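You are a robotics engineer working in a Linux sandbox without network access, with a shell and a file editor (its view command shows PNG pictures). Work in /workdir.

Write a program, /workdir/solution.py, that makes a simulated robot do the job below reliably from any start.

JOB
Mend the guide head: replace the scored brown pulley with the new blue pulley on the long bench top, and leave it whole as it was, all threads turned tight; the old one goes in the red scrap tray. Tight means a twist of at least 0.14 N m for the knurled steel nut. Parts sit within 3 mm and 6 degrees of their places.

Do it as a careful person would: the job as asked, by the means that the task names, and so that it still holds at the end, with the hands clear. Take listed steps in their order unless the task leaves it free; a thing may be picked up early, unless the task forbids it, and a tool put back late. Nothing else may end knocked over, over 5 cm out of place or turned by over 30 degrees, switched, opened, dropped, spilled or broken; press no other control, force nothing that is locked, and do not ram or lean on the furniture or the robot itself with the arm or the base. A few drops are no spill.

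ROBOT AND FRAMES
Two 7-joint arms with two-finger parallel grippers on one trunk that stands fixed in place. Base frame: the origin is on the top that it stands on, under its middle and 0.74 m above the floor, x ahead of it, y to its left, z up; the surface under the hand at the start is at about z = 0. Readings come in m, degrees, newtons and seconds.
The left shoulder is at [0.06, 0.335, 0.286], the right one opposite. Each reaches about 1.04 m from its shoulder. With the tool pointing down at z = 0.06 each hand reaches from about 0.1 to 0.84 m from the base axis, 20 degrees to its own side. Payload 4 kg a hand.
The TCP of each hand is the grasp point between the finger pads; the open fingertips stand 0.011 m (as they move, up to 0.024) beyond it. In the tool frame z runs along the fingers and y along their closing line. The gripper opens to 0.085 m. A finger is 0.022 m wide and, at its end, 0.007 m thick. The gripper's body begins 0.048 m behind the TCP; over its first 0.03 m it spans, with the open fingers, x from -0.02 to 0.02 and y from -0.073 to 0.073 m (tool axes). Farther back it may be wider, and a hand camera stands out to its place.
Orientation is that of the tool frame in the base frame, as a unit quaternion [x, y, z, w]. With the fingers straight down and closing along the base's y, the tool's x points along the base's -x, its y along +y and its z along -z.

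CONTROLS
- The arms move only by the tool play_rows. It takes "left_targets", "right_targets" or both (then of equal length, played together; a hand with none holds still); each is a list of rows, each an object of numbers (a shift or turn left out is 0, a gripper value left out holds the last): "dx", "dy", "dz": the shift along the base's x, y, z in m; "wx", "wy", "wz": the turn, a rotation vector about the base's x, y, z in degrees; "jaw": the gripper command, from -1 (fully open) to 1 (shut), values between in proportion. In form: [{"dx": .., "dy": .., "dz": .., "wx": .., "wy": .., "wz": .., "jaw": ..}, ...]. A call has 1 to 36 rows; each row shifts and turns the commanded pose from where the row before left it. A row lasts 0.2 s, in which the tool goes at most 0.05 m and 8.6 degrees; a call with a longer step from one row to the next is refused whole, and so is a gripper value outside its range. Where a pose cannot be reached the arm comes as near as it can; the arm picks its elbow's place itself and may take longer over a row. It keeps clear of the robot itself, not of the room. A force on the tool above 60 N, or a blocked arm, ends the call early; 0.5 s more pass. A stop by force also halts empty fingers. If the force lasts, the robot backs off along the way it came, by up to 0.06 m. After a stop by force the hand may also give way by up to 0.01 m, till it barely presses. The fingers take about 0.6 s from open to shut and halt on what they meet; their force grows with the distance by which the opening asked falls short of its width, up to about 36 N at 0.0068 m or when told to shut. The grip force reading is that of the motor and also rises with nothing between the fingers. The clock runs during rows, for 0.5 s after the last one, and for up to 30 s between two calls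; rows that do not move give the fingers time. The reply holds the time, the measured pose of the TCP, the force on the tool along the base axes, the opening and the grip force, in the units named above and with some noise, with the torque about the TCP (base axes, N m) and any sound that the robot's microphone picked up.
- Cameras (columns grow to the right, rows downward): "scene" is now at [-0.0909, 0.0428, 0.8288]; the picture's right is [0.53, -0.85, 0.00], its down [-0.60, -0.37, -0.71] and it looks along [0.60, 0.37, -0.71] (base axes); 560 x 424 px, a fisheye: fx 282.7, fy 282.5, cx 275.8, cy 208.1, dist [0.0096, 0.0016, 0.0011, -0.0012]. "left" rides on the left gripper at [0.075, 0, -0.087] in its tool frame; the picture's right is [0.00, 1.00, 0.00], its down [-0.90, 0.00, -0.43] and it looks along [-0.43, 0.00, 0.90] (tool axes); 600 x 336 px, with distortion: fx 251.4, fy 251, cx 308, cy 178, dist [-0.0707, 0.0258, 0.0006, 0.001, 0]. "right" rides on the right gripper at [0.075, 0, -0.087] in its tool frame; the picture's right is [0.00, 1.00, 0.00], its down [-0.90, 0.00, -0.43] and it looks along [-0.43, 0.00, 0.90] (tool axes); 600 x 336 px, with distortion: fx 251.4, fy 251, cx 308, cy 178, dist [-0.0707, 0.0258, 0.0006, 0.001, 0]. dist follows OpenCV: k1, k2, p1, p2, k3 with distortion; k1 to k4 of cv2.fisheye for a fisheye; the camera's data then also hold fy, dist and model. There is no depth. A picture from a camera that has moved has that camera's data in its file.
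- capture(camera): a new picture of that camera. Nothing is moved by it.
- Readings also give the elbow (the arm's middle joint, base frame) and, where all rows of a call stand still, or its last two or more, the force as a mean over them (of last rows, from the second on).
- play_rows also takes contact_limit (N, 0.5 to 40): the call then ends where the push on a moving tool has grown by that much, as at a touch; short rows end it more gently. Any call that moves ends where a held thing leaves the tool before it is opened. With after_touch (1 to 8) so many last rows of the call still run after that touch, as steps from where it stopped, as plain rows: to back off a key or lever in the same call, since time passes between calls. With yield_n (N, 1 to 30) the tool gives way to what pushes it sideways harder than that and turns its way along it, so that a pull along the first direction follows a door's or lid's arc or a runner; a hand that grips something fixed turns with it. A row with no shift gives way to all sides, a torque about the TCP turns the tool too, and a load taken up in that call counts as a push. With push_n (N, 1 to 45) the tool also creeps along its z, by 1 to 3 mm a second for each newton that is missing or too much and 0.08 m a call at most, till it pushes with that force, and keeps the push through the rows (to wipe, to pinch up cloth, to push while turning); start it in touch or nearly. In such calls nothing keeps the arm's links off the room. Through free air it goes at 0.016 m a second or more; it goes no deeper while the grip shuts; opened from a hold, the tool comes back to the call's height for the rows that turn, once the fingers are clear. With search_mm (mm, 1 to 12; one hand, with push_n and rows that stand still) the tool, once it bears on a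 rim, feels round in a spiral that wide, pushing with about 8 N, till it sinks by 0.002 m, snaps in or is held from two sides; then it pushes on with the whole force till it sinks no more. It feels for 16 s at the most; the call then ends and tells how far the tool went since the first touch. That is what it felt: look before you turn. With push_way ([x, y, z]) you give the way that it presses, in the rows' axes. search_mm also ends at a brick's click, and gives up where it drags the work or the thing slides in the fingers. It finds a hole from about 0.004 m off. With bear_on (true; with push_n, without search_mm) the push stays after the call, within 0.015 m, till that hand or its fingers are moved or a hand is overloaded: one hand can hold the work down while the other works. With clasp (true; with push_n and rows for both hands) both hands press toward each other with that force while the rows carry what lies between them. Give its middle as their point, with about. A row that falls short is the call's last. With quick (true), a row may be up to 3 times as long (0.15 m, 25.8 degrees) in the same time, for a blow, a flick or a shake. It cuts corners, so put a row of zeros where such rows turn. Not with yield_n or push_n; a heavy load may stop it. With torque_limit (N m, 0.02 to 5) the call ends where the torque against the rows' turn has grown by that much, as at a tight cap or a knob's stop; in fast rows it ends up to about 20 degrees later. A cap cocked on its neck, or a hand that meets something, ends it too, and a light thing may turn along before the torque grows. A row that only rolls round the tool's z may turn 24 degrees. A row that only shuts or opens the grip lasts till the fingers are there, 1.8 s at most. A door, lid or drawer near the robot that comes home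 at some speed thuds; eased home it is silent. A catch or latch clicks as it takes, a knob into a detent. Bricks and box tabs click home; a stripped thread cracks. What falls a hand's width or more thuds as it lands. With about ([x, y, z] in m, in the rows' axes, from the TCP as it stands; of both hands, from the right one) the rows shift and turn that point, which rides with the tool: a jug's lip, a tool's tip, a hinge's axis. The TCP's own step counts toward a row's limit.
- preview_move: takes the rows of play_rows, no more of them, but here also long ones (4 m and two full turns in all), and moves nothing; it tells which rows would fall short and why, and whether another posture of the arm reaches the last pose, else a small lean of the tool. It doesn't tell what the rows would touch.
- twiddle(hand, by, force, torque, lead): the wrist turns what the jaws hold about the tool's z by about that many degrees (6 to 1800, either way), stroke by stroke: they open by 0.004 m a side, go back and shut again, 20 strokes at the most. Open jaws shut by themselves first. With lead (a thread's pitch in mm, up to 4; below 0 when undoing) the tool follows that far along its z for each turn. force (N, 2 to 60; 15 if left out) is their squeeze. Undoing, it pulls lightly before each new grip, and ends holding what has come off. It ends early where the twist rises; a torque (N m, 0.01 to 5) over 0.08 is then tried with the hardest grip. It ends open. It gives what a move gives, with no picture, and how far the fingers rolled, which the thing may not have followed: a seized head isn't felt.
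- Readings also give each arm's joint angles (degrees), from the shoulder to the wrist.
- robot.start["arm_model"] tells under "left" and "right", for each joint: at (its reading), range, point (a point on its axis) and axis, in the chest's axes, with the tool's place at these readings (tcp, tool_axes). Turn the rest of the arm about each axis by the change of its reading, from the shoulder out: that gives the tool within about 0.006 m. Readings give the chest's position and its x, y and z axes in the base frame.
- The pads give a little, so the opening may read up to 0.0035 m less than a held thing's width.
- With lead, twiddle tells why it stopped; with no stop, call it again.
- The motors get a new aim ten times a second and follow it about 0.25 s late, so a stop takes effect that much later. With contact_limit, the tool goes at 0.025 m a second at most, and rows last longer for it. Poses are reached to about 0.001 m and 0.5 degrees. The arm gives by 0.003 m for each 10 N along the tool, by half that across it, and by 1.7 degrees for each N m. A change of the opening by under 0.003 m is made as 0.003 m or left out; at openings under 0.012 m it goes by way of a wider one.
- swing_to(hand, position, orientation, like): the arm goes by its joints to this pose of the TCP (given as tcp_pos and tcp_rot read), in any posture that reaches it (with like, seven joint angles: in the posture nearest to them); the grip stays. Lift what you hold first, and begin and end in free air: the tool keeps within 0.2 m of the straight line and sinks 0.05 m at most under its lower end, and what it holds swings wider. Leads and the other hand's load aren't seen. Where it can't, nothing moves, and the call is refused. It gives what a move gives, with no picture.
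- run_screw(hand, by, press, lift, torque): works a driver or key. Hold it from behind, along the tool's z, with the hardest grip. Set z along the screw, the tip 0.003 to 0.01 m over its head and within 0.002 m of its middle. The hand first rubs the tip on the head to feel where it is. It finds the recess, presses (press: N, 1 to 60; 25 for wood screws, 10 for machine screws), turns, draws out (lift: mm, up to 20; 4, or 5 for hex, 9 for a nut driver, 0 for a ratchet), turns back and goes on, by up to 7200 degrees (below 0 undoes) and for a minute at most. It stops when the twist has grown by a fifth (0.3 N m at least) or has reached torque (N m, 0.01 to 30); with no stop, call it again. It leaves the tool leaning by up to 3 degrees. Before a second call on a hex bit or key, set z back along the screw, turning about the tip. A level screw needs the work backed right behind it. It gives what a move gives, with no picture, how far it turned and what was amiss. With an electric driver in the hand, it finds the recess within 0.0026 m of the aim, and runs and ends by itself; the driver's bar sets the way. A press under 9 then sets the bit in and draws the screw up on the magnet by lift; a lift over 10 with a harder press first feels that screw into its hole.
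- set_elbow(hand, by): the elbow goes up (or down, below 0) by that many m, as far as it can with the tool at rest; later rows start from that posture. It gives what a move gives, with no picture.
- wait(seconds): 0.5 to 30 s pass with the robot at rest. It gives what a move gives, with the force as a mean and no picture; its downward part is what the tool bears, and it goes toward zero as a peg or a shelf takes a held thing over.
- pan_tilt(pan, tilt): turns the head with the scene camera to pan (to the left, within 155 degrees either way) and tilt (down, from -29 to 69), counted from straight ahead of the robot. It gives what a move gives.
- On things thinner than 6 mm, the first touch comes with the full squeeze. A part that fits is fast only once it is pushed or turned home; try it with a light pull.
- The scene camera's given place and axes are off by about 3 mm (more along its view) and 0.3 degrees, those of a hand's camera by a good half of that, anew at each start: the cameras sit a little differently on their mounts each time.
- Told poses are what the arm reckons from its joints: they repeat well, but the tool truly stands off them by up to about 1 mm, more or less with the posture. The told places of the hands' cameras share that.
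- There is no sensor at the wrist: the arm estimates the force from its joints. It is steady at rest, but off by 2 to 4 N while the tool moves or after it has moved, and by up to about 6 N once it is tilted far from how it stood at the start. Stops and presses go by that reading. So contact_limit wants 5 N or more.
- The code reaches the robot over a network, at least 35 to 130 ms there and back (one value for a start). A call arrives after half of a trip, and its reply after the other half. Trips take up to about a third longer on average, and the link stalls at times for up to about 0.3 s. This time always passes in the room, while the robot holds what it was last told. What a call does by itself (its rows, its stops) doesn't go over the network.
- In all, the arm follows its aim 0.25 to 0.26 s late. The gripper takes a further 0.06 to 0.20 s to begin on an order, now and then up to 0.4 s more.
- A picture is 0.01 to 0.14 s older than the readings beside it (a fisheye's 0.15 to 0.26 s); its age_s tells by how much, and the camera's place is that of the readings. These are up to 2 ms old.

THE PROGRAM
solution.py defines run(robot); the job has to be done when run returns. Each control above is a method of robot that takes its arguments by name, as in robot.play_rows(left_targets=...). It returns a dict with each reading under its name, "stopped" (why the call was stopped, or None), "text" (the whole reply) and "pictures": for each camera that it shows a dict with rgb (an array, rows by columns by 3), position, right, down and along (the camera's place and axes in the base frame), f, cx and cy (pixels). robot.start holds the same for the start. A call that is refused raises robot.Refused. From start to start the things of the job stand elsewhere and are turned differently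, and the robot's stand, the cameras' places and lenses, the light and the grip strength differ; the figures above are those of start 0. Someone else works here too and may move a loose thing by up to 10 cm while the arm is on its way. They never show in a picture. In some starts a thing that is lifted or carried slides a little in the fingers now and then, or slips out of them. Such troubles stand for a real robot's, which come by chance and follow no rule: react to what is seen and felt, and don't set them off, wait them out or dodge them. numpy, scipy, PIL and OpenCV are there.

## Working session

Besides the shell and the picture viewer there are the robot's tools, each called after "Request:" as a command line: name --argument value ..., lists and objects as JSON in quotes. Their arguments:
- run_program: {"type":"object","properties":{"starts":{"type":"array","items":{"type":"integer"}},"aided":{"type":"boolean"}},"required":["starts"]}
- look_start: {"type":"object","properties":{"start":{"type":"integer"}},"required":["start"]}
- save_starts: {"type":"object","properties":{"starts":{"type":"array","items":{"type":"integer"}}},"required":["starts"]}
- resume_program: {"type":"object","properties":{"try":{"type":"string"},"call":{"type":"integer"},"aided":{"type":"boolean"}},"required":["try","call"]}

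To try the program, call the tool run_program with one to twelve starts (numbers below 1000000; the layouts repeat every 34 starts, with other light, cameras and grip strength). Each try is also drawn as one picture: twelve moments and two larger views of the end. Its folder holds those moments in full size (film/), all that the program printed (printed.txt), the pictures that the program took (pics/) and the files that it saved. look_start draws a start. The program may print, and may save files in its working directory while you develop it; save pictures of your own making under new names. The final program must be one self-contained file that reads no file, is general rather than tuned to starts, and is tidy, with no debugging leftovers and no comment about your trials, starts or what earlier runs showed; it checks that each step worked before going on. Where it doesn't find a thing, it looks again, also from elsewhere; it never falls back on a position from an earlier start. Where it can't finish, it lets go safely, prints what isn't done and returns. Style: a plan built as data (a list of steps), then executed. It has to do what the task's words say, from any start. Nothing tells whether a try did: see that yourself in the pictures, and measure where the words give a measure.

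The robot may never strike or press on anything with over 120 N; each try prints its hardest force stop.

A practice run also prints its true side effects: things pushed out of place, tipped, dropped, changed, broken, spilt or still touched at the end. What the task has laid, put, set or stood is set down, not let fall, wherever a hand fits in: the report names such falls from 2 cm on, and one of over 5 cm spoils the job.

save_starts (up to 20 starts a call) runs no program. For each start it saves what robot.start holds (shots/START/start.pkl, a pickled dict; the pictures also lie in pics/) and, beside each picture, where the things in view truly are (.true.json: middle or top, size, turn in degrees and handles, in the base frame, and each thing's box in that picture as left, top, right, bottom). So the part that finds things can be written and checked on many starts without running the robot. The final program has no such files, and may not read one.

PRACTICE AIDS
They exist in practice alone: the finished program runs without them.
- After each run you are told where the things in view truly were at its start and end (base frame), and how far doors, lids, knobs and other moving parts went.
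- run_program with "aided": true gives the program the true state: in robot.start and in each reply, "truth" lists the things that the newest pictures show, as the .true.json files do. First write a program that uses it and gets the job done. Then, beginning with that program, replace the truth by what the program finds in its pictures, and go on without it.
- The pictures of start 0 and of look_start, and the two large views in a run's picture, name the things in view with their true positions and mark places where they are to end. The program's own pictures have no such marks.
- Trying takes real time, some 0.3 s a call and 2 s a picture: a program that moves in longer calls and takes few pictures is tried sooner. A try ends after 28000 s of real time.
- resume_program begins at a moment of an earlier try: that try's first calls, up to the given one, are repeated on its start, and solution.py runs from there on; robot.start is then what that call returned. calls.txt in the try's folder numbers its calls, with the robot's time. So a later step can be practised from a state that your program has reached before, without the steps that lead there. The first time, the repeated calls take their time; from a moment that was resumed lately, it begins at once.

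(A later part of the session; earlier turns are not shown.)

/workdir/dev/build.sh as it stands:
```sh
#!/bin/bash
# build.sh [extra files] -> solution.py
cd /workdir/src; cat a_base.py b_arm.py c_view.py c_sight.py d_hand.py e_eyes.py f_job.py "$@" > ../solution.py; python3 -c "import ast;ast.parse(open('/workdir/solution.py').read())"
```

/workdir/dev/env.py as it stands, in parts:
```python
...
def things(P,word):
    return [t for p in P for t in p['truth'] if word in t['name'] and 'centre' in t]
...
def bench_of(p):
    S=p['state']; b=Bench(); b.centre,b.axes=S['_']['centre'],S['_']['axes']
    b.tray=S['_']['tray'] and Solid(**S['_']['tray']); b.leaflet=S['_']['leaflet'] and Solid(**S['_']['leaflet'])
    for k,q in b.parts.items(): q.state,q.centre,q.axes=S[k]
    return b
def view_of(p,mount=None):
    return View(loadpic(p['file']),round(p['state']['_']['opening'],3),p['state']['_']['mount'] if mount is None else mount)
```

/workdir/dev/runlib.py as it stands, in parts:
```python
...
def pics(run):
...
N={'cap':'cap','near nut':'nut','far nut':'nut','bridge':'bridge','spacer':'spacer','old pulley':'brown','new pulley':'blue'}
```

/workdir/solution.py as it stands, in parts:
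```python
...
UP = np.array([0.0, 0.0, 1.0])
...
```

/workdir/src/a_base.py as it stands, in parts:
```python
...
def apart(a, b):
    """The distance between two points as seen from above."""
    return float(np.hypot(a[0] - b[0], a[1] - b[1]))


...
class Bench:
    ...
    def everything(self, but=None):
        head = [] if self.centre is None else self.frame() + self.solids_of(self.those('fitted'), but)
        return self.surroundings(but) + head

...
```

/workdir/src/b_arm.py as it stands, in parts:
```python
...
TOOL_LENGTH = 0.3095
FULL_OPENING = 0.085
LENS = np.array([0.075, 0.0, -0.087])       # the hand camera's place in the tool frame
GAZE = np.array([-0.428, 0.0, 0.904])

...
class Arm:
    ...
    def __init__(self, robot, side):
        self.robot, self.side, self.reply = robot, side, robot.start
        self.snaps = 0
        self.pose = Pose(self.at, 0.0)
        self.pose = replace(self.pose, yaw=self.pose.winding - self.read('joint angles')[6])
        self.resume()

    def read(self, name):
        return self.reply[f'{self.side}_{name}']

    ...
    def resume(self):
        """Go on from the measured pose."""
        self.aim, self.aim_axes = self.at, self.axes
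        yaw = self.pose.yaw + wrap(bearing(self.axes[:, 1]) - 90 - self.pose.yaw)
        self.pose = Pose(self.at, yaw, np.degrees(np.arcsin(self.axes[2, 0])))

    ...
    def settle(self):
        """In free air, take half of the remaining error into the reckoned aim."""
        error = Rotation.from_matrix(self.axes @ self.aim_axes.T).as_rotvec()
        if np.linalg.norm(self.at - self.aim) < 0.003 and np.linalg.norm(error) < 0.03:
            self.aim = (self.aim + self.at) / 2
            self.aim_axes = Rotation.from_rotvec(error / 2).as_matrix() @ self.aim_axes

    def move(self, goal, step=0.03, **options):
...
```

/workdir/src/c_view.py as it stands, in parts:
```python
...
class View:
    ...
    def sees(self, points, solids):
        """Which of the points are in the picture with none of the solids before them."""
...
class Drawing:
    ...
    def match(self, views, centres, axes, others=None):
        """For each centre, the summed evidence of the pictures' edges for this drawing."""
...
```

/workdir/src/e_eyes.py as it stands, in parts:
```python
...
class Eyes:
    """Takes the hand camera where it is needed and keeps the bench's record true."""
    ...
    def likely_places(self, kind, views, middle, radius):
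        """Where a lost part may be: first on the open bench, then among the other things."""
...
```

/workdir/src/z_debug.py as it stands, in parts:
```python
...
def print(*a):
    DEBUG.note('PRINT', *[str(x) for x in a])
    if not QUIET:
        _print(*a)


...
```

Request:
run_program --starts '[12,3,6]' --aided true

```text
start 12: the program ran to its end; ended at 717 s after 356 calls; force stops 0; side effects: none; picture: runs/018_start12/film.png
truly, at the start (base frame, m): blue pulley middle [0.379, 0.393, 0.039], turned -135.0 degrees; brass spacer middle [0.379, 0.393, 0.054], turned -135.0 degrees; blue pulley middle [0.261, 0.085, 0.009], turned -57.0 degrees; brass spacer middle [0.332, 0.346, 0.054], turned -135.0 degrees; blue pulley middle [0.286, 0.3, 0.039], turned -135.0 degrees; brass spacer middle [0.286, 0.3, 0.054], turned -135.0 degrees; black bridge bar middle [0.332, 0.346, 0.065], turned -135.0 degrees; knurled steel nut middle [0.379, 0.393, 0.078], turned -135.0 degrees; knurled steel nut middle [0.286, 0.3, 0.078], turned -135.0 degrees; yellow axle cap middle [0.332, 0.346, 0.077], turned -135.0 degrees; scored brown pulley middle [0.332, 0.346, 0.039], turned -135.0 degrees; head scrap top [0.544, 0.502, 0.004], turned -135.0 degrees; leaflet middle [0.554, 0.247, 0.133], turned -138.0 degrees; red scrap tray middle [0.544, 0.502, 0.018], turned -135.0 degrees
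truly, at the end (base frame, m): blue pulley middle [0.379, 0.393, 0.039], turned -135.0 degrees; blue pulley middle [0.333, 0.347, 0.039], turned -58.0 degrees; blue pulley middle [0.286, 0.3, 0.039], turned -135.0 degrees; brass spacer middle [0.286, 0.3, 0.054], turned -135.0 degrees; black bridge bar middle [0.333, 0.347, 0.065], turned -135.0 degrees; knurled steel nut middle [0.379, 0.393, 0.078], turned -56.0 degrees; knurled steel nut middle [0.286, 0.3, 0.078], turned -56.0 degrees; yellow axle cap middle [0.332, 0.346, 0.077], turned 16.0 degrees; scored brown pulley middle [0.543, 0.503, 0.013], turned 165.0 degrees; head scrap top [0.544, 0.502, 0.004], turned -135.0 degrees; leaflet middle [0.554, 0.247, 0.133], turned -138.0 degrees; red scrap tray middle [0.544, 0.502, 0.018], turned -135.0 degrees
the arm did not get through (None)
The guide head is mended.

start 3: the program ran to its end; ended at 720 s after 365 calls; force stops 0; side effects: none; picture: runs/018_start3/film.png
truly, at the start (base frame, m): blue pulley middle [0.379, 0.393, 0.039], turned -135.0 degrees; blue pulley middle [0.206, 0.334, 0.009], turned 44.0 degrees; blue pulley middle [0.286, 0.3, 0.039], turned -135.0 degrees; brass spacer middle [0.286, 0.3, 0.054], turned -135.0 degrees; black bridge bar middle [0.332, 0.346, 0.065], turned -135.0 degrees; knurled steel nut middle [0.379, 0.393, 0.078], turned -135.0 degrees; knurled steel nut middle [0.286, 0.3, 0.078], turned -135.0 degrees; yellow axle cap middle [0.332, 0.346, 0.077], turned -135.0 degrees; scored brown pulley middle [0.332, 0.346, 0.039], turned -135.0 degrees; head scrap top [0.544, 0.502, 0.004], turned -135.0 degrees; leaflet middle [0.431, 0.081, 0.133], turned -124.0 degrees; red scrap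 tray middle [0.544, 0.502, 0.018], turned -135.0 degrees
truly, at the end (base frame, m): blue pulley middle [0.379, 0.393, 0.039], turned -135.0 degrees; blue pulley middle [0.333, 0.347, 0.039], turned 14.0 degrees; blue pulley middle [0.286, 0.3, 0.039], turned -135.0 degrees; brass spacer middle [0.286, 0.3, 0.054], turned -135.0 degrees; black bridge bar middle [0.333, 0.346, 0.065], turned -135.0 degrees; knurled steel nut middle [0.379, 0.393, 0.078], turned -44.0 degrees; knurled steel nut middle [0.286, 0.3, 0.078], turned -51.0 degrees; yellow axle cap middle [0.332, 0.346, 0.077], turned 73.0 degrees; scored brown pulley middle [0.544, 0.502, 0.013], turned -75.0 degrees; head scrap top [0.544, 0.502, 0.004], turned -135.0 degrees; leaflet middle [0.431, 0.081, 0.133], turned -124.0 degrees; red scrap tray middle [0.544, 0.502, 0.018], turned -135.0 degrees
the arm did not get through (None)
The guide head is mended.

start 6: the program ran to its end; ended at 771 s after 398 calls; force stops 0; side effects: none; picture: runs/018_start6/film.png
truly, at the start (base frame, m): blue pulley middle [0.379, 0.393, 0.039], turned -135.0 degrees; blue pulley middle [0.23, 0.387, 0.009], turned 38.0 degrees; brass spacer middle [0.332, 0.346, 0.054], turned -135.0 degrees; blue pulley middle [0.286, 0.3, 0.039], turned -135.0 degrees; brass spacer middle [0.286, 0.3, 0.054], turned -135.0 degrees; black bridge bar middle [0.332, 0.346, 0.065], turned -135.0 degrees; knurled steel nut middle [0.379, 0.393, 0.078], turned -135.0 degrees; knurled steel nut middle [0.286, 0.3, 0.078], turned -135.0 degrees; yellow axle cap middle [0.332, 0.346, 0.077], turned -135.0 degrees; scored brown pulley middle [0.332, 0.346, 0.039], turned -135.0 degrees; head scrap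 top [0.544, 0.502, 0.004], turned -135.0 degrees; red scrap tray middle [0.544, 0.502, 0.018], turned -135.0 degrees; leaflet middle [0.577, 0.207, 0.133], turned -128.0 degrees
truly, at the end (base frame, m): blue pulley middle [0.379, 0.393, 0.039], turned -135.0 degrees; blue pulley middle [0.332, 0.346, 0.039], turned 54.0 degrees; blue pulley middle [0.286, 0.3, 0.039], turned -135.0 degrees; brass spacer middle [0.286, 0.3, 0.054], turned -135.0 degrees; black bridge bar middle [0.332, 0.347, 0.065], turned -135.0 degrees; knurled steel nut middle [0.379, 0.393, 0.078], turned -50.0 degrees; knurled steel nut middle [0.286, 0.3, 0.078], turned -51.0 degrees; yellow axle cap middle [0.332, 0.346, 0.077], turned 75.0 degrees; scored brown pulley middle [0.544, 0.504, 0.013], turned -75.0 degrees; head scrap top [0.544, 0.502, 0.004], turned -135.0 degrees; leaflet middle [0.577, 0.207, 0.133], turned -128.0 degrees; red scrap tray middle [0.544, 0.502, 0.018], turned -135.0 degrees
the arm did not get through (None)
The guide head is mended.
```

```bash
cd /workdir; grep -n -B6 -A6 'TROUBLE' runs/018_start12/log.txt | cut -c1-260; echo; grep -vE '^   [0-9]+ t' runs/018_start12/log.txt | grep -v PIC | sed -n '/STEP scrap/,$p' | cut -c1-220
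```

```text
STEP scrap old pulley
 H reach_for <old pulley fitted [0.3316, 0.3463, 0.039] t0> -> G([0.3316, 0.3463, 0.054] y-135 l0) w0.050 rest0 tilt0.0 True cpu0.0
 H close_on <old pulley fitted [0.3316, 0.3463, 0.039] t0> G([0.3316, 0.3463, 0.054] y-135 l0) w0.050 rest0 tilt0.0 True -> None cpu0.0
 H approach  -> ([0.5416, 0.5023, 0.028] y-195 l0) cpu0.0
 V find_tray  -> S[0.5446, 0.5023, 0.0] L0.130 yaw45.0 cpu0.4
 H lower_to ([0.5416, 0.5023, 0.028] y-195 l0) -> -0.0 cpu0.0
STEP fit new pulley
 H reach_for <new pulley loose [0.26, 0.0855, 0.009] t0> -> G([0.26, 0.0855, 0.024] y-135 l0) w0.050 rest0 tilt0.0 True cpu0.2
 E check <new pulley loose [0.2598, 0.0851, 0.009] t0> -> True cpu0.0
  TRUE new pulley err mm [-1.2, 0.1, 0.0] tilt 0 est 0
 H close_on <new pulley loose [0.2598, 0.0851, 0.009] t0> G([0.2598, 0.0851, 0.024] y-135 l0) w0.050 rest0 tilt0.0 True -> None cpu0.0
 H approach  -> ([0.3316, 0.3463, 0.054] y-135 l0) cpu0.0
 H lower_to ([0.3316, 0.3463, 0.054] y-135 l0) -> 0.0001 cpu0.0
 E check <new pulley fitted [0.3316, 0.3466, 0.039] t0> -> True cpu0.0
  TRUE new pulley err mm [-0.4, -0.4, 0.0] tilt 0 est 0
STEP fit spacer
 H reach_for <spacer loose [0.4306, 0.3318, 0.006] t0> -> G([0.4306, 0.3318, 0.0255] y-90 l0) w0.018 rest0 tilt0.0 True cpu0.0
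 E check <spacer loose [0.4307, 0.3317, 0.006] t0> -> True cpu0.0
  TRUE spacer err mm [-0.3, -0.3, 0.0] tilt 0 est 0
 H close_on <spacer loose [0.4307, 0.3317, 0.006] t0> G([0.4307, 0.3317, 0.0255] y-90 l0) w0.018 rest0 tilt0.0 True -> None cpu0.0
 H approach  -> ([0.3316, 0.3463, 0.0735] y-135 l0) cpu0.0
 H lower_to ([0.3316, 0.3463, 0.0735] y-135 l0) -> -0.0002 cpu0.0
 E check <spacer fitted [0.3317, 0.3468, 0.054] t0> -> True cpu0.0
  TRUE spacer err mm [-1.3, -0.2, 0.0] tilt 0 est 0
STEP fit bridge
 H reach_for <bridge loose [0.3322, 0.5733, 0.0045] t0> -> G([0.3322, 0.5733, 0.0255] y-180 l0) w0.024 rest0 tilt0.0 True cpu0.0
 E check <bridge loose [0.3324, 0.573, 0.0045] t0> -> True cpu0.0
  TRUE bridge err mm [-0.6, -1.0, -0.5] tilt 0 est 0
 H close_on <bridge loose [0.3324, 0.573, 0.0045] t0> G([0.3324, 0.573, 0.0255] y-180 l0) w0.024 rest0 tilt0.0 True -> None cpu0.0
 H approach  -> ([0.3316, 0.3463, 0.0855] y-135 l0) cpu0.0
 H lower_to ([0.3316, 0.3463, 0.0855] y-135 l0) -> 0.0006 cpu0.0
 E check <bridge fitted [0.3315, 0.3462, 0.0645] t0> -> True cpu0.0
  TRUE bridge err mm [-1.5, -0.8, -0.5] tilt 0 est 0
STEP screw_on near nut
 J stroke_for <near nut loose [0.2607, 0.5015, 0.009] t0> -> G([0.2848, 0.2997, 0.098] y-210 l0) w0.024 rest0 tilt0.0 True 140.0 cpu0.0
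 H reach_for <near nut loose [0.2607, 0.5015, 0.009] t0> -> G([0.2607, 0.5015, 0.029] y-135 l0) w0.024 rest0 tilt0.0 True cpu0.0
 E check <near nut loose [0.2614, 0.5022, 0.009] t0> -> True cpu0.0
  TRUE near nut err mm [-0.6, 0.2, 0.0] tilt 0 est 0
 H close_on <near nut loose [0.2614, 0.5022, 0.009] t0> G([0.2614, 0.5022, 0.029] y-135 l0) w0.024 rest0 tilt0.0 True -> None cpu0.0
 H approach  -> ([0.2848, 0.2997, 0.1065] y-70 l0) cpu0.0
 H lower_to ([0.2848, 0.2997, 0.1065] y-70 l0) -> -0.0003 cpu0.0
 E check <near nut fitted [0.2848, 0.2996, 0.078] t0> -> True cpu0.0
  TRUE near nut err mm [-1.2, -0.4, 0.0] tilt 0 est 0
STEP screw_on far nut
 J stroke_for <far nut loose [0.3466, 0.5014, 0.009] t0> -> G([0.3783, 0.3928, 0.098] y-210 l0) w0.024 rest0 tilt0.0 True 140.0 cpu0.1
 H reach_for <far nut loose [0.3466, 0.5014, 0.009] t0> -> G([0.3466, 0.5014, 0.029] y-135 l0) w0.024 rest0 tilt0.0 True cpu0.0
 E check <far nut loose [0.3461, 0.501, 0.009] t0> -> True cpu0.0
  TRUE far nut err mm [-0.9, -1.0, 0.0] tilt 0 est 0
 H close_on <far nut loose [0.3461, 0.501, 0.009] t0> G([0.3461, 0.501, 0.029] y-135 l0) w0.024 rest0 tilt0.0 True -> None cpu0.0
 H approach  -> ([0.3783, 0.3928, 0.1065] y-70 l0) cpu0.0
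 H lower_to ([0.3783, 0.3928, 0.1065] y-70 l0) -> -0.0002 cpu0.0
 E check <far nut fitted [0.378, 0.3927, 0.078] t0> -> True cpu0.0
  TRUE far nut err mm [-1.0, -0.3, 0.0] tilt 0 est 0
STEP press_on cap
 H reach_for <cap loose [0.3038, 0.4313, 0.0075] t0> -> G([0.3038, 0.4313, 0.027] y-195 l0) w0.018 rest0 tilt0.0 True cpu0.0
 E check <cap loose [0.3032, 0.4317, 0.0075] t0> -> True cpu0.0
  TRUE cap err mm [-0.8, -0.3, -0.5] tilt 0 est 0
 H close_on <cap loose [0.3032, 0.4317, 0.0075] t0> G([0.3032, 0.4317, 0.027] y-195 l0) w0.018 rest0 tilt0.0 True -> None cpu0.0
 H approach  -> ([0.3316, 0.3463, 0.098] y-135 l0) cpu0.0
 H lower_to ([0.3316, 0.3463, 0.098] y-135 l0) -> -0.0004 cpu0.0
 E check <cap fitted [0.3312, 0.3456, 0.0765] t0> -> True cpu0.0
  TRUE cap err mm [-0.8, -0.4, -0.5] tilt 0 est 0
STEP stand_clear None
PRINT the arm did not get through (None)
PRINT The guide head is mended.
```

View /workdir/runs/018_start12/film.png

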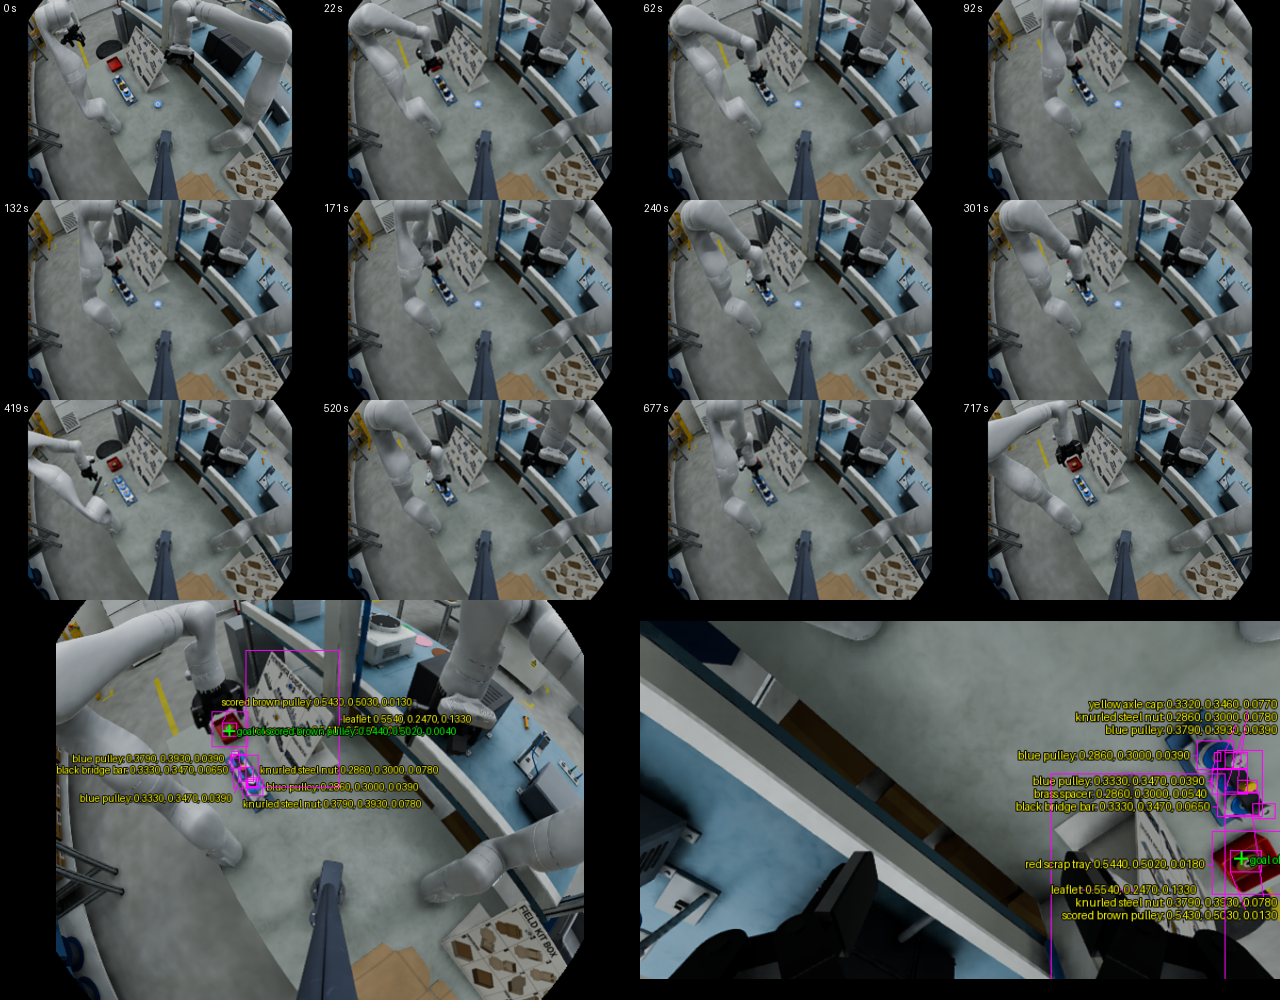

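```bash
cd /workdir; tail -32 runs/018_start12/log.txt | cut -c1-280; grep -c PIC runs/018_start*/log.txt
```

```text
   PIC 335 screw_on/leave_fitted/check
 E check <far nut fitted [0.378, 0.3927, 0.078] t0> -> True cpu0.0
  TRUE far nut err mm [-1.0, -0.3, 0.0] tilt 0 est 0
STEP press_on cap
   337 t688.7 n20 [0.303, 0.4315, 0.0969] y-194.9 l-0.0 F [1.2, 0.6, 1.1] Tz 0.06 w 0.0328 0.0 j7 46.7 el 0.6882  
 H reach_for <cap loose [0.3038, 0.4313, 0.0075] t0> -> G([0.3038, 0.4313, 0.027] y-195 l0) w0.018 rest0 tilt0.0 True cpu0.0
   PIC 338 pick_up/fetch/check
 E check <cap loose [0.3032, 0.4317, 0.0075] t0> -> True cpu0.0
  TRUE cap err mm [-0.8, -0.3, -0.5] tilt 0 est 0
   339 t689.8 n2 [0.3034, 0.4317, 0.0664] y-194.9 l-0.0 F [-0.5, 1.6, 3.2] Tz 0.02 w 0.0328 0.1 j7 49.6 el 0.674  
   340 t692.1 n9 [0.3037, 0.4317, 0.0271] y-194.8 l-0.0 F [2.0, 2.0, 0.5] Tz 0.13 w 0.0328 0.1 j7 51.8 el 0.647 {'contact_limit': 8} 
   341 t693.3 n1 [0.3037, 0.4316, 0.0271] y-194.8 l-0.0 F [2.0, 2.0, 0.7] Tz 0.12 w 0.0185 33.7 j7 51.8 el 0.647  
 H close_on <cap loose [0.3032, 0.4317, 0.0075] t0> G([0.3032, 0.4317, 0.027] y-195 l0) w0.018 rest0 tilt0.0 True -> None cpu0.0
   342 t695.0 n6 [0.3037, 0.4314, 0.0669] y-194.9 l0.1 F [1.4, 1.3, -0.2] Tz -0.02 w 0.0185 33.7 j7 49.3 el 0.6739  
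   344 t697.8 n11 [0.3319, 0.3464, 0.123] y-135.0 l0.0 F [0.0, 1.1, 1.0] Tz 0.1 w 0.0185 33.8 j7 -28.4 el 0.6931  
 H approach  -> ([0.3316, 0.3463, 0.098] y-135 l0) cpu0.0
   345 t700.6 n11 [0.3322, 0.3465, 0.0976] y-135.0 l0.0 F [-0.6, 2.8, 2.3] Tz -0.01 w 0.0185 33.2 j7 -24.2 el 0.684 {'contact_limit': 8} ["stopped in row 11 (left hand): the force on the tool changed by as much as was asked; the commanded pose now lies on the row's lin"]
 H lower_to ([0.3316, 0.3463, 0.098] y-135 l0) -> -0.0004 cpu0.0
   346 t703.1 n10 [0.3321, 0.3466, 0.0959] y-135.0 l-0.0 F [-3.5, 2.2, 24.0] Tz -0.04 w 0.0185 33.8 j7 -23.5 el 0.6841 {'push_n': 25} ['heard: snap']
   347 t705.3 n6 [0.3315, 0.3463, 0.158] y-135.0 l0.1 F [0.6, 0.3, -0.2] Tz 0.02 w 0.0323 0.0 j7 -34.6 el 0.7011  
   PIC 348 press_on/leave_fitted/check
 E check <cap fitted [0.3312, 0.3456, 0.0765] t0> -> True cpu0.0
  TRUE cap err mm [-0.8, -0.4, -0.5] tilt 0 est 0
   349 t706.9 n3 [0.3312, 0.346, 0.1147] y-134.9 l0.2 F [-0.8, 1.0, -0.2] Tz 0.07 w 0.0 24.5 j7 -28.2 el 0.691  
   350 t708.7 n10 [0.3312, 0.3461, 0.1082] y-134.9 l0.2 F [2.7, 0.9, 0.8] Tz 0.11 w 0.0 24.8 j7 -27.1 el 0.689 {'contact_limit': 6} ["stopped in row 6 (left hand): the force on the tool changed by as much as was asked; the commanded pose now lies on the row's line"]
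   351 t711.2 n10 [0.3313, 0.3461, 0.1076] y-134.8 l-0.1 F [-5.9, 0.8, 44.6] Tz 0.12 w 0.0 24.2 j7 -25.2 el 0.6891 {'push_n': 45} 
   352 t712.4 n3 [0.3315, 0.3457, 0.1632] y-135.0 l0.3 F [0.5, 0.4, 0.1] Tz -0.03 w 0.0 24.6 j7 -35.4 el 0.7018  
STEP stand_clear None
   354 t715.2 n8 [0.3316, 0.346, 0.2997] y-135.0 l0.3 F [0.7, 0.2, 1.0] Tz 0.0 w 0.0851 0.1 j7 -44.9 el 0.705  
PRINT the arm did not get through (None)
   356 t716.6 n4 [0.3317, 0.346, 0.2996] y-135.0 l0.3 F [0.7, 0.2, 0.9] Tz 0.0 w 0.0851 0.0 j7 -44.8 el 0.705  
PRINT The guide head is mended.
runs/018_start12/log.txt:26
runs/018_start3/log.txt:27
runs/018_start6/log.txt:27
```

```bash
cd /workdir; python3 - <<'E'
import re
p='src/b_arm.py'; s=open(p).read()
s=s.replace("""                self.resume()
                return self.reply['stopped']
""","""                self.resume()
                self.aim = self.aim - GIVE * self.read('force')[2] * UP * ('push_n' in options)
                return self.reply['stopped']
""")
s=s.replace("""        \"\"\"In free air, take half of the remaining error into the reckoned aim.\"\"\"
        error = Rotation.from_matrix(self.axes @ self.aim_axes.T).as_rotvec()
        if np.linalg.norm(self.at - self.aim) < 0.003 and np.linalg.norm(error) < 0.03:
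            self.aim = (self.aim + self.at) / 2
            self.aim_axes = Rotation.from_rotvec(error / 2).as_matrix() @ self.aim_axes
""","""        \"\"\"In free air, take half of a small error into the reckoned aim, and all of a large one.\"\"\"
        error = Rotation.from_matrix(self.axes @ self.aim_axes.T).as_rotvec()
        share = 0.5 if np.linalg.norm(self.at - self.aim) < 0.002 and np.linalg.norm(error) < 0.02 else 1
        self.aim = self.aim + share * (self.at - self.aim)
        self.aim_axes = Rotation.from_rotvec(share * error).as_matrix() @ self.aim_axes
""")
s=s.replace("FULL_OPENING = 0.085\n","FULL_OPENING = 0.085\nGIVE = 0.0003           # how far the arm yields along the tool for each newton\n")
open(p,'w').write(s)
E
dev/build.sh; cp solution.py dev/fallback1.py; grep -n 'GIVE' solution.py
```

```text
304:GIVE = 0.0003           # how far the arm yields along the tool for each newton
467:                self.aim = self.aim - GIVE * self.read('force')[2] * UP * ('push_n' in options)
```

Request:
run_program --starts '[101,102,103,104]'

```text
start 101: the program ran to its end; ended at 882 s after 437 calls; force stops 0; side effects: none; picture: runs/019_start101/film.png
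truly, at the start (base frame, m): blue pulley middle [0.414, 0.429, 0.039], turned -135.0 degrees; brass spacer middle [0.414, 0.429, 0.054], turned -135.0 degrees; blue pulley middle [0.196, 0.418, 0.009], turned -31.0 degrees; brass spacer middle [0.368, 0.382, 0.054], turned -135.0 degrees; blue pulley middle [0.321, 0.335, 0.039], turned -135.0 degrees; brass spacer middle [0.321, 0.335, 0.054], turned -135.0 degrees; black bridge bar middle [0.368, 0.382, 0.065], turned -135.0 degrees; knurled steel nut middle [0.414, 0.429, 0.078], turned -135.0 degrees; knurled steel nut middle [0.321, 0.335, 0.078], turned -135.0 degrees; yellow axle cap middle [0.368, 0.382, 0.077], turned -135.0 degrees; scored brown pulley middle [0.368, 0.382, 0.039], turned -135.0 degrees; head scrap top [0.58, 0.537, 0.004], turned -135.0 degrees; leaflet middle [0.48, 0.084, 0.133], turned -123.0 degrees; red scrap tray middle [0.58, 0.537, 0.018], turned -135.0 degrees
truly, at the end (base frame, m): blue pulley middle [0.414, 0.429, 0.039], turned -135.0 degrees; blue pulley middle [0.368, 0.382, 0.039], turned -2.0 degrees; blue pulley middle [0.321, 0.335, 0.039], turned -135.0 degrees; brass spacer middle [0.321, 0.335, 0.054], turned -135.0 degrees; black bridge bar middle [0.368, 0.382, 0.065], turned -135.0 degrees; knurled steel nut middle [0.414, 0.429, 0.078], turned -56.0 degrees; knurled steel nut middle [0.321, 0.335, 0.078], turned -57.0 degrees; yellow axle cap middle [0.368, 0.382, 0.077], turned -164.0 degrees; scored brown pulley middle [0.58, 0.537, 0.013], turned 173.0 degrees; head scrap top [0.58, 0.537, 0.004], turned -135.0 degrees; leaflet middle [0.48, 0.084, 0.133], turned -123.0 degrees; red scrap tray middle [0.58, 0.537, 0.018], turned -135.0 degrees
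the bridge slipped out of the fingers
The guide head is mended.

start 102: the program ran to its end; ended at 728 s after 349 calls; force stops 0; side effects: none; picture: runs/019_start102/film.png
truly, at the start (base frame, m): blue pulley middle [0.379, 0.393, 0.039], turned -135.0 degrees; blue pulley middle [0.369, 0.272, 0.009], turned 59.0 degrees; blue pulley middle [0.286, 0.3, 0.039], turned -135.0 degrees; black bridge bar middle [0.332, 0.346, 0.065], turned -135.0 degrees; knurled steel nut middle [0.379, 0.393, 0.078], turned -135.0 degrees; knurled steel nut middle [0.286, 0.3, 0.078], turned -135.0 degrees; yellow axle cap middle [0.332, 0.346, 0.077], turned -135.0 degrees; scored brown pulley middle [0.332, 0.346, 0.039], turned -135.0 degrees; head scrap top [0.544, 0.502, 0.004], turned -135.0 degrees; leaflet middle [0.55, 0.148, 0.133], turned -131.0 degrees; red scrap tray middle [0.544, 0.502, 0.018], turned -135.0 degrees
truly, at the end (base frame, m): blue pulley middle [0.379, 0.393, 0.039], turned -135.0 degrees; blue pulley middle [0.333, 0.346, 0.039], turned -16.0 degrees; blue pulley middle [0.286, 0.3, 0.039], turned -135.0 degrees; brass spacer middle [0.286, 0.3, 0.054], turned -135.0 degrees; black bridge bar middle [0.332, 0.346, 0.065], turned -135.0 degrees; knurled steel nut middle [0.379, 0.393, 0.078], turned -54.0 degrees; knurled steel nut middle [0.286, 0.3, 0.078], turned -51.0 degrees; yellow axle cap middle [0.332, 0.346, 0.077], turned -106.0 degrees; scored brown pulley middle [0.542, 0.502, 0.013], turned -75.0 degrees; head scrap top [0.544, 0.502, 0.004], turned -135.0 degrees; leaflet middle [0.55, 0.148, 0.133], turned -131.0 degrees; red scrap tray middle [0.544, 0.502, 0.018], turned -135.0 degrees
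The guide head is mended.

start 103: the program ran to its end; ended at 894 s after 445 calls; force stops 0; side effects: none; picture: runs/019_start103/film.png
truly, at the start (base frame, m): blue pulley middle [0.379, 0.393, 0.039], turned -135.0 degrees; blue pulley middle [0.178, 0.313, 0.009], turned 118.0 degrees; blue pulley middle [0.286, 0.3, 0.039], turned -135.0 degrees; black bridge bar middle [0.332, 0.346, 0.065], turned -135.0 degrees; knurled steel nut middle [0.379, 0.393, 0.078], turned -135.0 degrees; knurled steel nut middle [0.286, 0.3, 0.078], turned -135.0 degrees; yellow axle cap middle [0.332, 0.346, 0.077], turned -135.0 degrees; scored brown pulley middle [0.332, 0.346, 0.039], turned -135.0 degrees; head scrap top [0.544, 0.502, 0.004], turned -135.0 degrees; leaflet middle [0.55, 0.167, 0.133], turned -123.0 degrees; red scrap tray middle [0.544, 0.502, 0.018], turned -135.0 degrees
truly, at the end (base frame, m): blue pulley middle [0.379, 0.393, 0.039], turned -135.0 degrees; blue pulley middle [0.333, 0.346, 0.039], turned 120.0 degrees; blue pulley middle [0.286, 0.3, 0.039], turned -135.0 degrees; brass spacer middle [0.286, 0.3, 0.054], turned -135.0 degrees; black bridge bar middle [0.333, 0.347, 0.065], turned -135.0 degrees; knurled steel nut middle [0.379, 0.393, 0.078], turned 8.0 degrees; knurled steel nut middle [0.286, 0.3, 0.078], turned -47.0 degrees; yellow axle cap middle [0.332, 0.346, 0.077], turned -164.0 degrees; scored brown pulley middle [0.546, 0.501, 0.013], turned 165.0 degrees; head scrap top [0.544, 0.502, 0.004], turned -135.0 degrees; leaflet middle [0.55, 0.167, 0.133], turned -123.0 degrees; red scrap tray middle [0.544, 0.502, 0.018], turned -135.0 degrees
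the far nut slipped out of the fingers
the new pulley is not where it was
the new pulley did not go on
The guide head is mended.

start 104: the program ran to its end; ended at 736 s after 369 calls; force stops 0; side effects: none; picture: runs/019_start104/film.png
truly, at the start (base frame, m): blue pulley middle [0.379, 0.393, 0.039], turned -135.0 degrees; blue pulley middle [0.058, 0.207, 0.009], turned -137.0 degrees; blue pulley middle [0.286, 0.3, 0.039], turned -135.0 degrees; brass spacer middle [0.286, 0.3, 0.054], turned -135.0 degrees; black bridge bar middle [0.332, 0.346, 0.065], turned -135.0 degrees; knurled steel nut middle [0.379, 0.393, 0.078], turned -135.0 degrees; knurled steel nut middle [0.286, 0.3, 0.078], turned -135.0 degrees; yellow axle cap middle [0.332, 0.346, 0.077], turned -135.0 degrees; scored brown pulley middle [0.332, 0.346, 0.039], turned -135.0 degrees; head scrap top [0.544, 0.502, 0.004], turned -135.0 degrees; leaflet middle [0.434, 0.113, 0.133], turned -127.0 degrees; red scrap tray middle [0.544, 0.502, 0.018], turned -135.0 degrees
truly, at the end (base frame, m): blue pulley middle [0.379, 0.393, 0.039], turned -135.0 degrees; blue pulley middle [0.332, 0.347, 0.039], turned -47.0 degrees; blue pulley middle [0.286, 0.3, 0.039], turned -135.0 degrees; brass spacer middle [0.286, 0.3, 0.054], turned -135.0 degrees; black bridge bar middle [0.333, 0.347, 0.065], turned -135.0 degrees; knurled steel nut middle [0.379, 0.393, 0.078], turned -59.0 degrees; knurled steel nut middle [0.286, 0.3, 0.078], turned -51.0 degrees; yellow axle cap middle [0.332, 0.346, 0.077], turned 15.0 degrees; scored brown pulley middle [0.545, 0.503, 0.013], turned 165.0 degrees; head scrap top [0.544, 0.502, 0.004], turned -135.0 degrees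; leaflet middle [0.434, 0.113, 0.133], turned -127.0 degrees; red scrap tray middle [0.544, 0.502, 0.018], turned -135.0 degrees
The guide head is mended.
```

```bash
cd /workdir; ls runs/019_start103 runs/019_start103/film; cat runs/019_start103/printed.txt; grep -n 'torque_limit' runs/019_start103/calls.txt | tail -24 | cut -c1-200; head -5 runs/019_start103/calls.txt | cut -c1-300
```

```text
runs/019_start103:
calls.txt
film
film.png
pics
printed.txt
solution.py

runs/019_start103/film:
00_0s.png
01_35s.png
02_70s.png
03_99s.png
04_145s.png
05_210s.png
06_300s.png
07_418s.png
08_580s.png
09_680s.png
10_795s.png
11_894s.png
the far nut slipped out of the fingers
the new pulley is not where it was
the new pulley did not go on
The guide head is mended.
1 2.5 s play_rows
2 2.6 s preview_move
3 5.7 s play_rows
4 5.8 s capture
5 5.9 s preview_move
```

View /workdir/runs/019_start103/film.png

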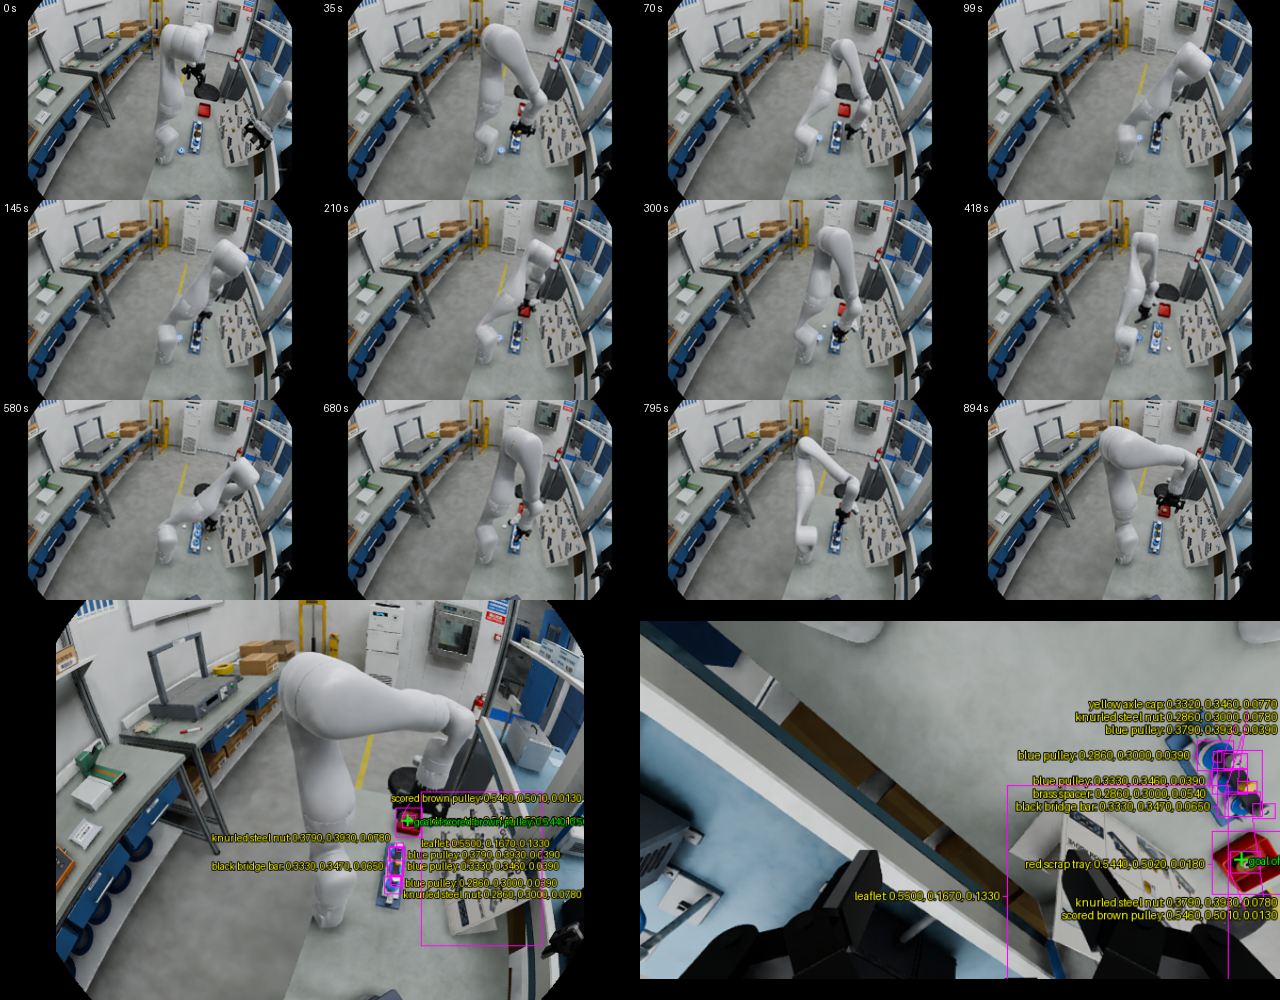

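```bash
cd /workdir; grep -E 'torque_limit' runs/018_start12/log.txt | grep stopped | cut -c1-190; cat > dev/drops.py <<'E'
# cases: (run, part name, wide views, groups of close views, truth)
import re
def cases(runs):
    out=[]
    for r in runs:
        P=pics(r); L=open(f'/workdir/runs/{r}/log.txt').read().split('\n')
        D=[(i,l) for i,l in enumerate(L) if l.startswith('DROP')]
        for i,l in D:
            m=re.match(r'DROP <(.*) lost .*> (\d+)',l); name,since=m.group(1),int(m.group(2))
            j=next(k for k in range(i,len(L)) if L[k].startswith('RESULT'))
            n=0
            for k in range(i,len(L)):
                if L[k].startswith('   PIC'):
                    if 'look_round' not in L[k] or (k>j and 'search' in L[k]): break
                    n+=1
                if k>j and L[k].startswith((' H','DROP','STEP')): break
            Q=P[since:since+n]
            if not Q: continue
            others=[v[1] for k,v in Q[0]['state'].items() if k not in('_',name) and v[1] is not None and N.get(k,k.split()[-1].replace('pulley','blue'))==N[name]]
            T=[t for t in things(Q,N[name]) if all(np.linalg.norm(o-t['centre'])>0.008 for o in others) and t['centre'][2]>-0.05]
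            out.append(dict(run=r,name=name,pics=Q,truth=T[-1] if T else None,res=L[j]))
    return out
E
cat > dev/t_d1.py <<'E'
exec(open('/workdir/dev/env.py').read()); exec(open('/workdir/dev/drops.py').read())
C=cases(sorted(x.split('/')[-1] for x in glob.glob('/workdir/runs/017_*')))
for i,c in enumerate(C):
    t=c['truth']
    if t is None: print(i,c['run'],c['name'],'no truth'); continue
    b=bench_of(c['pics'][0]); kind=b.parts[c['name']].kind
    V=[view_of(p) for p in c['pics'][:3]]
    e=Eyes.__new__(Eyes); e.bench=b
    A,B=e.likely_places(kind,V,b.centre,0.5)
    rk=lambda X:next((k for k,x in enumerate(X) if apart(x,t['centre'])<(0.07 if kind.oblong else 0.02)),'-')
    print(i,c['run'][-2:],c['name'],((t['centre']-b.centre)@b.axes).round(3),'t',t['tilt'],'npics',len(c['pics']),'good' if ' good ' in c['res'] else 'BAD','rank',rk(A),'/',len(A),rk(B),'/',len(B),'vis',[int(v.sees(np.array([t['centre']]),b.everything())[0]) for v in V])
E
python3 dev/t_d1.py
```

```text
   263 t550.3 n8 [0.285, 0.2997, 0.0976] y-136.9 l0.0 F [2.0, 1.0, -0.4] Tz -0.05 w 0.0249 33.2 j7 -78.1 el 0.6883 {'torque_limit': 0.3} ['stopped in row 6 (left hand): the torque grew by th
   266 t554.3 n4 [0.285, 0.3, 0.0981] y-80.9 l-0.1 F [1.3, 0.2, 1.4] Tz 0.01 w 0.0249 33.8 j7 -100.8 el 0.6949 {'torque_limit': 0.3} ['stopped in row 3 (left hand): the torque grew by the am
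   324 t669.0 n8 [0.3778, 0.3925, 0.0978] y-138.2 l0.0 F [0.3, 2.2, 1.0] Tz -0.05 w 0.0249 34.2 j7 -48.0 el 0.6699 {'torque_limit': 0.3} ['stopped in row 6 (left hand): the torque grew by th
   330 t677.6 n8 [0.3785, 0.393, 0.0972] y-75.2 l0.1 F [1.2, 0.5, 0.7] Tz -0.02 w 0.0249 34.1 j7 -73.2 el 0.6701 {'torque_limit': 0.3} ['stopped in row 3 (left hand): the torque grew by the 
   333 t681.3 n4 [0.3784, 0.3927, 0.0983] y-82.5 l0.1 F [1.1, 0.2, 0.1] Tz -0.06 w 0.0249 33.7 j7 -67.4 el 0.6719 {'torque_limit': 0.3} ['stopped in row 3 (left hand): the torque grew by the
0 34 cap [-0.014  0.007  0.077] t 0 npics 12 good rank - / 1 1 / 6 vis [1, 1, 1]
1 34 cap [0.004 0.099 0.008] t 180 npics 6 good rank 0 / 2 0 / 6 vis [1, 1, 1]
2 34 far nut [-0.017 -0.184  0.013] t 90 npics 18 good rank 16 / 23 41 / 50 vis [0, 1, 0]
3 34 far nut [-0.033 -0.138  0.013] t 90 npics 21 good rank 21 / 48 28 / 82 vis [1, 1, 1]
4 34 far nut [ 0.042 -0.007  0.082] t 90 npics 9 good rank - / 33 0 / 68 vis [1, 1, 1]
5 34 near nut [-0.036 -0.19   0.013] t 90 npics 26 BAD rank 1 / 23 21 / 58 vis [1, 1, 0]
6 34 bridge [-0.011  0.159  0.005] t 0 npics 12 BAD rank 0 / 14 0 / 39 vis [1, 1, 1]
7 34 bridge [-0.002 -0.06   0.02 ] t 17 npics 24 BAD rank 0 / 11 0 / 38 vis [1, 1, 1]
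8 34 spacer [-0.097  0.224  0.008] t 90 npics 22 BAD rank 1 / 2 7 / 10 vis [0, 0, 1]
9 34 old pulley [ 0.07  -0.107  0.009] t 0 npics 24 BAD rank 0 / 3 0 / 6 vis [1, 1, 1]
10 34 old pulley [-0.085  0.207  0.009] t 0 npics 5 good rank 0 / 1 0 / 6 vis [1, 1, 1]
11 39 cap [-0.032 -0.01   0.077] t 180 npics 9 good rank - / 3 0 / 12 vis [1, 1, 1]
12 39 cap [ 0.001 -0.001  0.078] t 0 npics 6 good rank - / 0 0 / 5 vis [1, 1, 1]
13 017_start39 far nut no truth
14 39 near nut [-0.047 -0.121  0.009] t 180 npics 6 BAD rank 0 / 19 5 / 53 vis [1, 1, 1]
15 017_start39 bridge no truth
16 017_start39 spacer no truth
17 39 old pulley [ 0.018 -0.078  0.015] t 15 npics 9 good rank 1 / 4 0 / 6 vis [1, 1, 1]
18 39 old pulley [0.03  0.026 0.044] t 142 npics 9 good rank - / 3 0 / 5 vis [1, 1, 1]
19 44 cap [-0.18  -0.159  0.008] t 180 npics 6 good rank 0 / 2 0 / 4 vis [0, 1, 1]
20 44 cap [-0.132  0.135  0.008] t 180 npics 6 good rank 0 / 1 0 / 4 vis [1, 1, 1]
21 017_start44 far nut no truth
22 44 near nut [-0.041  0.008  0.078] t 0 npics 27 BAD rank - / 45 7 / 97 vis [1, 1, 1]
23 44 bridge [ 0.007 -0.084  0.005] t 0 npics 24 BAD rank 0 / 19 1 / 37 vis [1, 1, 1]
24 44 bridge [-0.033 -0.057  0.005] t 0 npics 30 BAD rank 0 / 20 0 / 40 vis [1, 1, 1]
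25 44 spacer [ 0.063 -0.121  0.006] t 180 npics 15 good rank 1 / 2 3 / 7 vis [1, 1, 1]
26 44 old pulley [-0.03   0.107  0.009] t 0 npics 6 good rank 0 / 2 0 / 8 vis [1, 1, 1]
27 017_start44 old pulley no truth
28 017_start53 cap no truth
29 53 far nut [ 0.105 -0.147  0.009] t 180 npics 39 BAD rank - / 38 - / 71 vis [1, 1, 1]
30 53 near nut [-0.092 -0.113  0.009] t 0 npics 18 good rank 2 / 31 9 / 68 vis [1, 1, 1]
31 53 near nut [-0.021 -0.072  0.027] t 180 npics 39 BAD rank 14 / 26 10 / 49 vis [1, 1, 1]
32 53 bridge [0.    0.    0.065] t 0 npics 9 good rank - / 8 0 / 35 vis [0, 0, 0]
33 53 bridge [0.    0.    0.065] t 0 npics 27 good rank - / 8 2 / 45 vis [0, 0, 0]
34 53 spacer [-0.029  0.1    0.008] t 90 npics 30 BAD rank 0 / 4 0 / 7 vis [1, 1, 1]
35 53 old pulley [-0.083 -0.148  0.025] t 121 npics 6 good rank 0 / 2 0 / 5 vis [0, 1, 1]
36 53 old pulley [-0.553 -0.069  0.025] t 90 npics 18 BAD rank - / 1 - / 2 vis [0, 0, 0]
37 58 cap [-0.     0.001  0.078] t 0 npics 9 good rank - / 10 0 / 16 vis [1, 1, 1]
38 58 cap [-0.093 -0.167  0.008] t 180 npics 6 good rank 0 / 6 0 / 9 vis [1, 1, 1]
39 017_start58 far nut no truth
40 58 near nut [-0.036  0.15   0.009] t 180 npics 6 BAD rank 0 / 31 15 / 68 vis [1, 1, 1]
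41 58 bridge [ 0.004 -0.058  0.005] t 0 npics 12 good rank 1 / 10 1 / 33 vis [0, 1, 1]
42 58 spacer [ 0.121 -0.134  0.008] t 90 npics 6 good rank 0 / 1 3 / 6 vis [0, 0, 1]
43 58 spacer [-0.03   0.026  0.03 ] t 90 npics 6 good rank - / 0 1 / 8 vis [1, 1, 1]
44 58 old pulley [0.001 0.    0.039] t 0 npics 9 good rank - / 1 0 / 6 vis [0, 0, 0]
45 58 old pulley [-0.023 -0.158  0.009] t 180 npics 6 good rank 0 / 1 0 / 2 vis [1, 1, 1]
46 61 cap [-0.023  0.003  0.077] t 0 npics 6 good rank - / 0 0 / 9 vis [1, 1, 1]
47 61 cap [ 0.055 -0.104  0.009] t 90 npics 30 BAD rank 0 / 19 0 / 23 vis [1, 1, 1]
48 61 far nut [-0.208  0.091  0.013] t 90 npics 6 good rank 0 / 36 1 / 64 vis [1, 1, 1]
49 61 near nut [-0.186  0.093  0.012] t 49 npics 33 BAD rank 0 / 24 12 / 63 vis [1, 1, 1]
50 61 bridge [-0.003 -0.093  0.005] t 0 npics 15 BAD rank 0 / 22 0 / 44 vis [1, 1, 1]
51 61 bridge [0.025 0.066 0.005] t 0 npics 6 good rank 0 / 10 1 / 36 vis [1, 1, 1]
52 61 spacer [0.009 0.114 0.006] t 180 npics 9 good rank 1 / 3 1 / 8 vis [1, 1, 1]
53 61 spacer [-0.02   0.008  0.056] t 90 npics 18 BAD rank - / 2 1 / 7 vis [1, 1, 1]
54 61 old pulley [-0.036 -0.019  0.047] t 127 npics 9 good rank - / 1 0 / 4 vis [1, 1, 1]
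55 61 old pulley [-0.094 -0.176  0.009] t 0 npics 15 good rank 2 / 4 4 / 6 vis [0, 0, 0]
```

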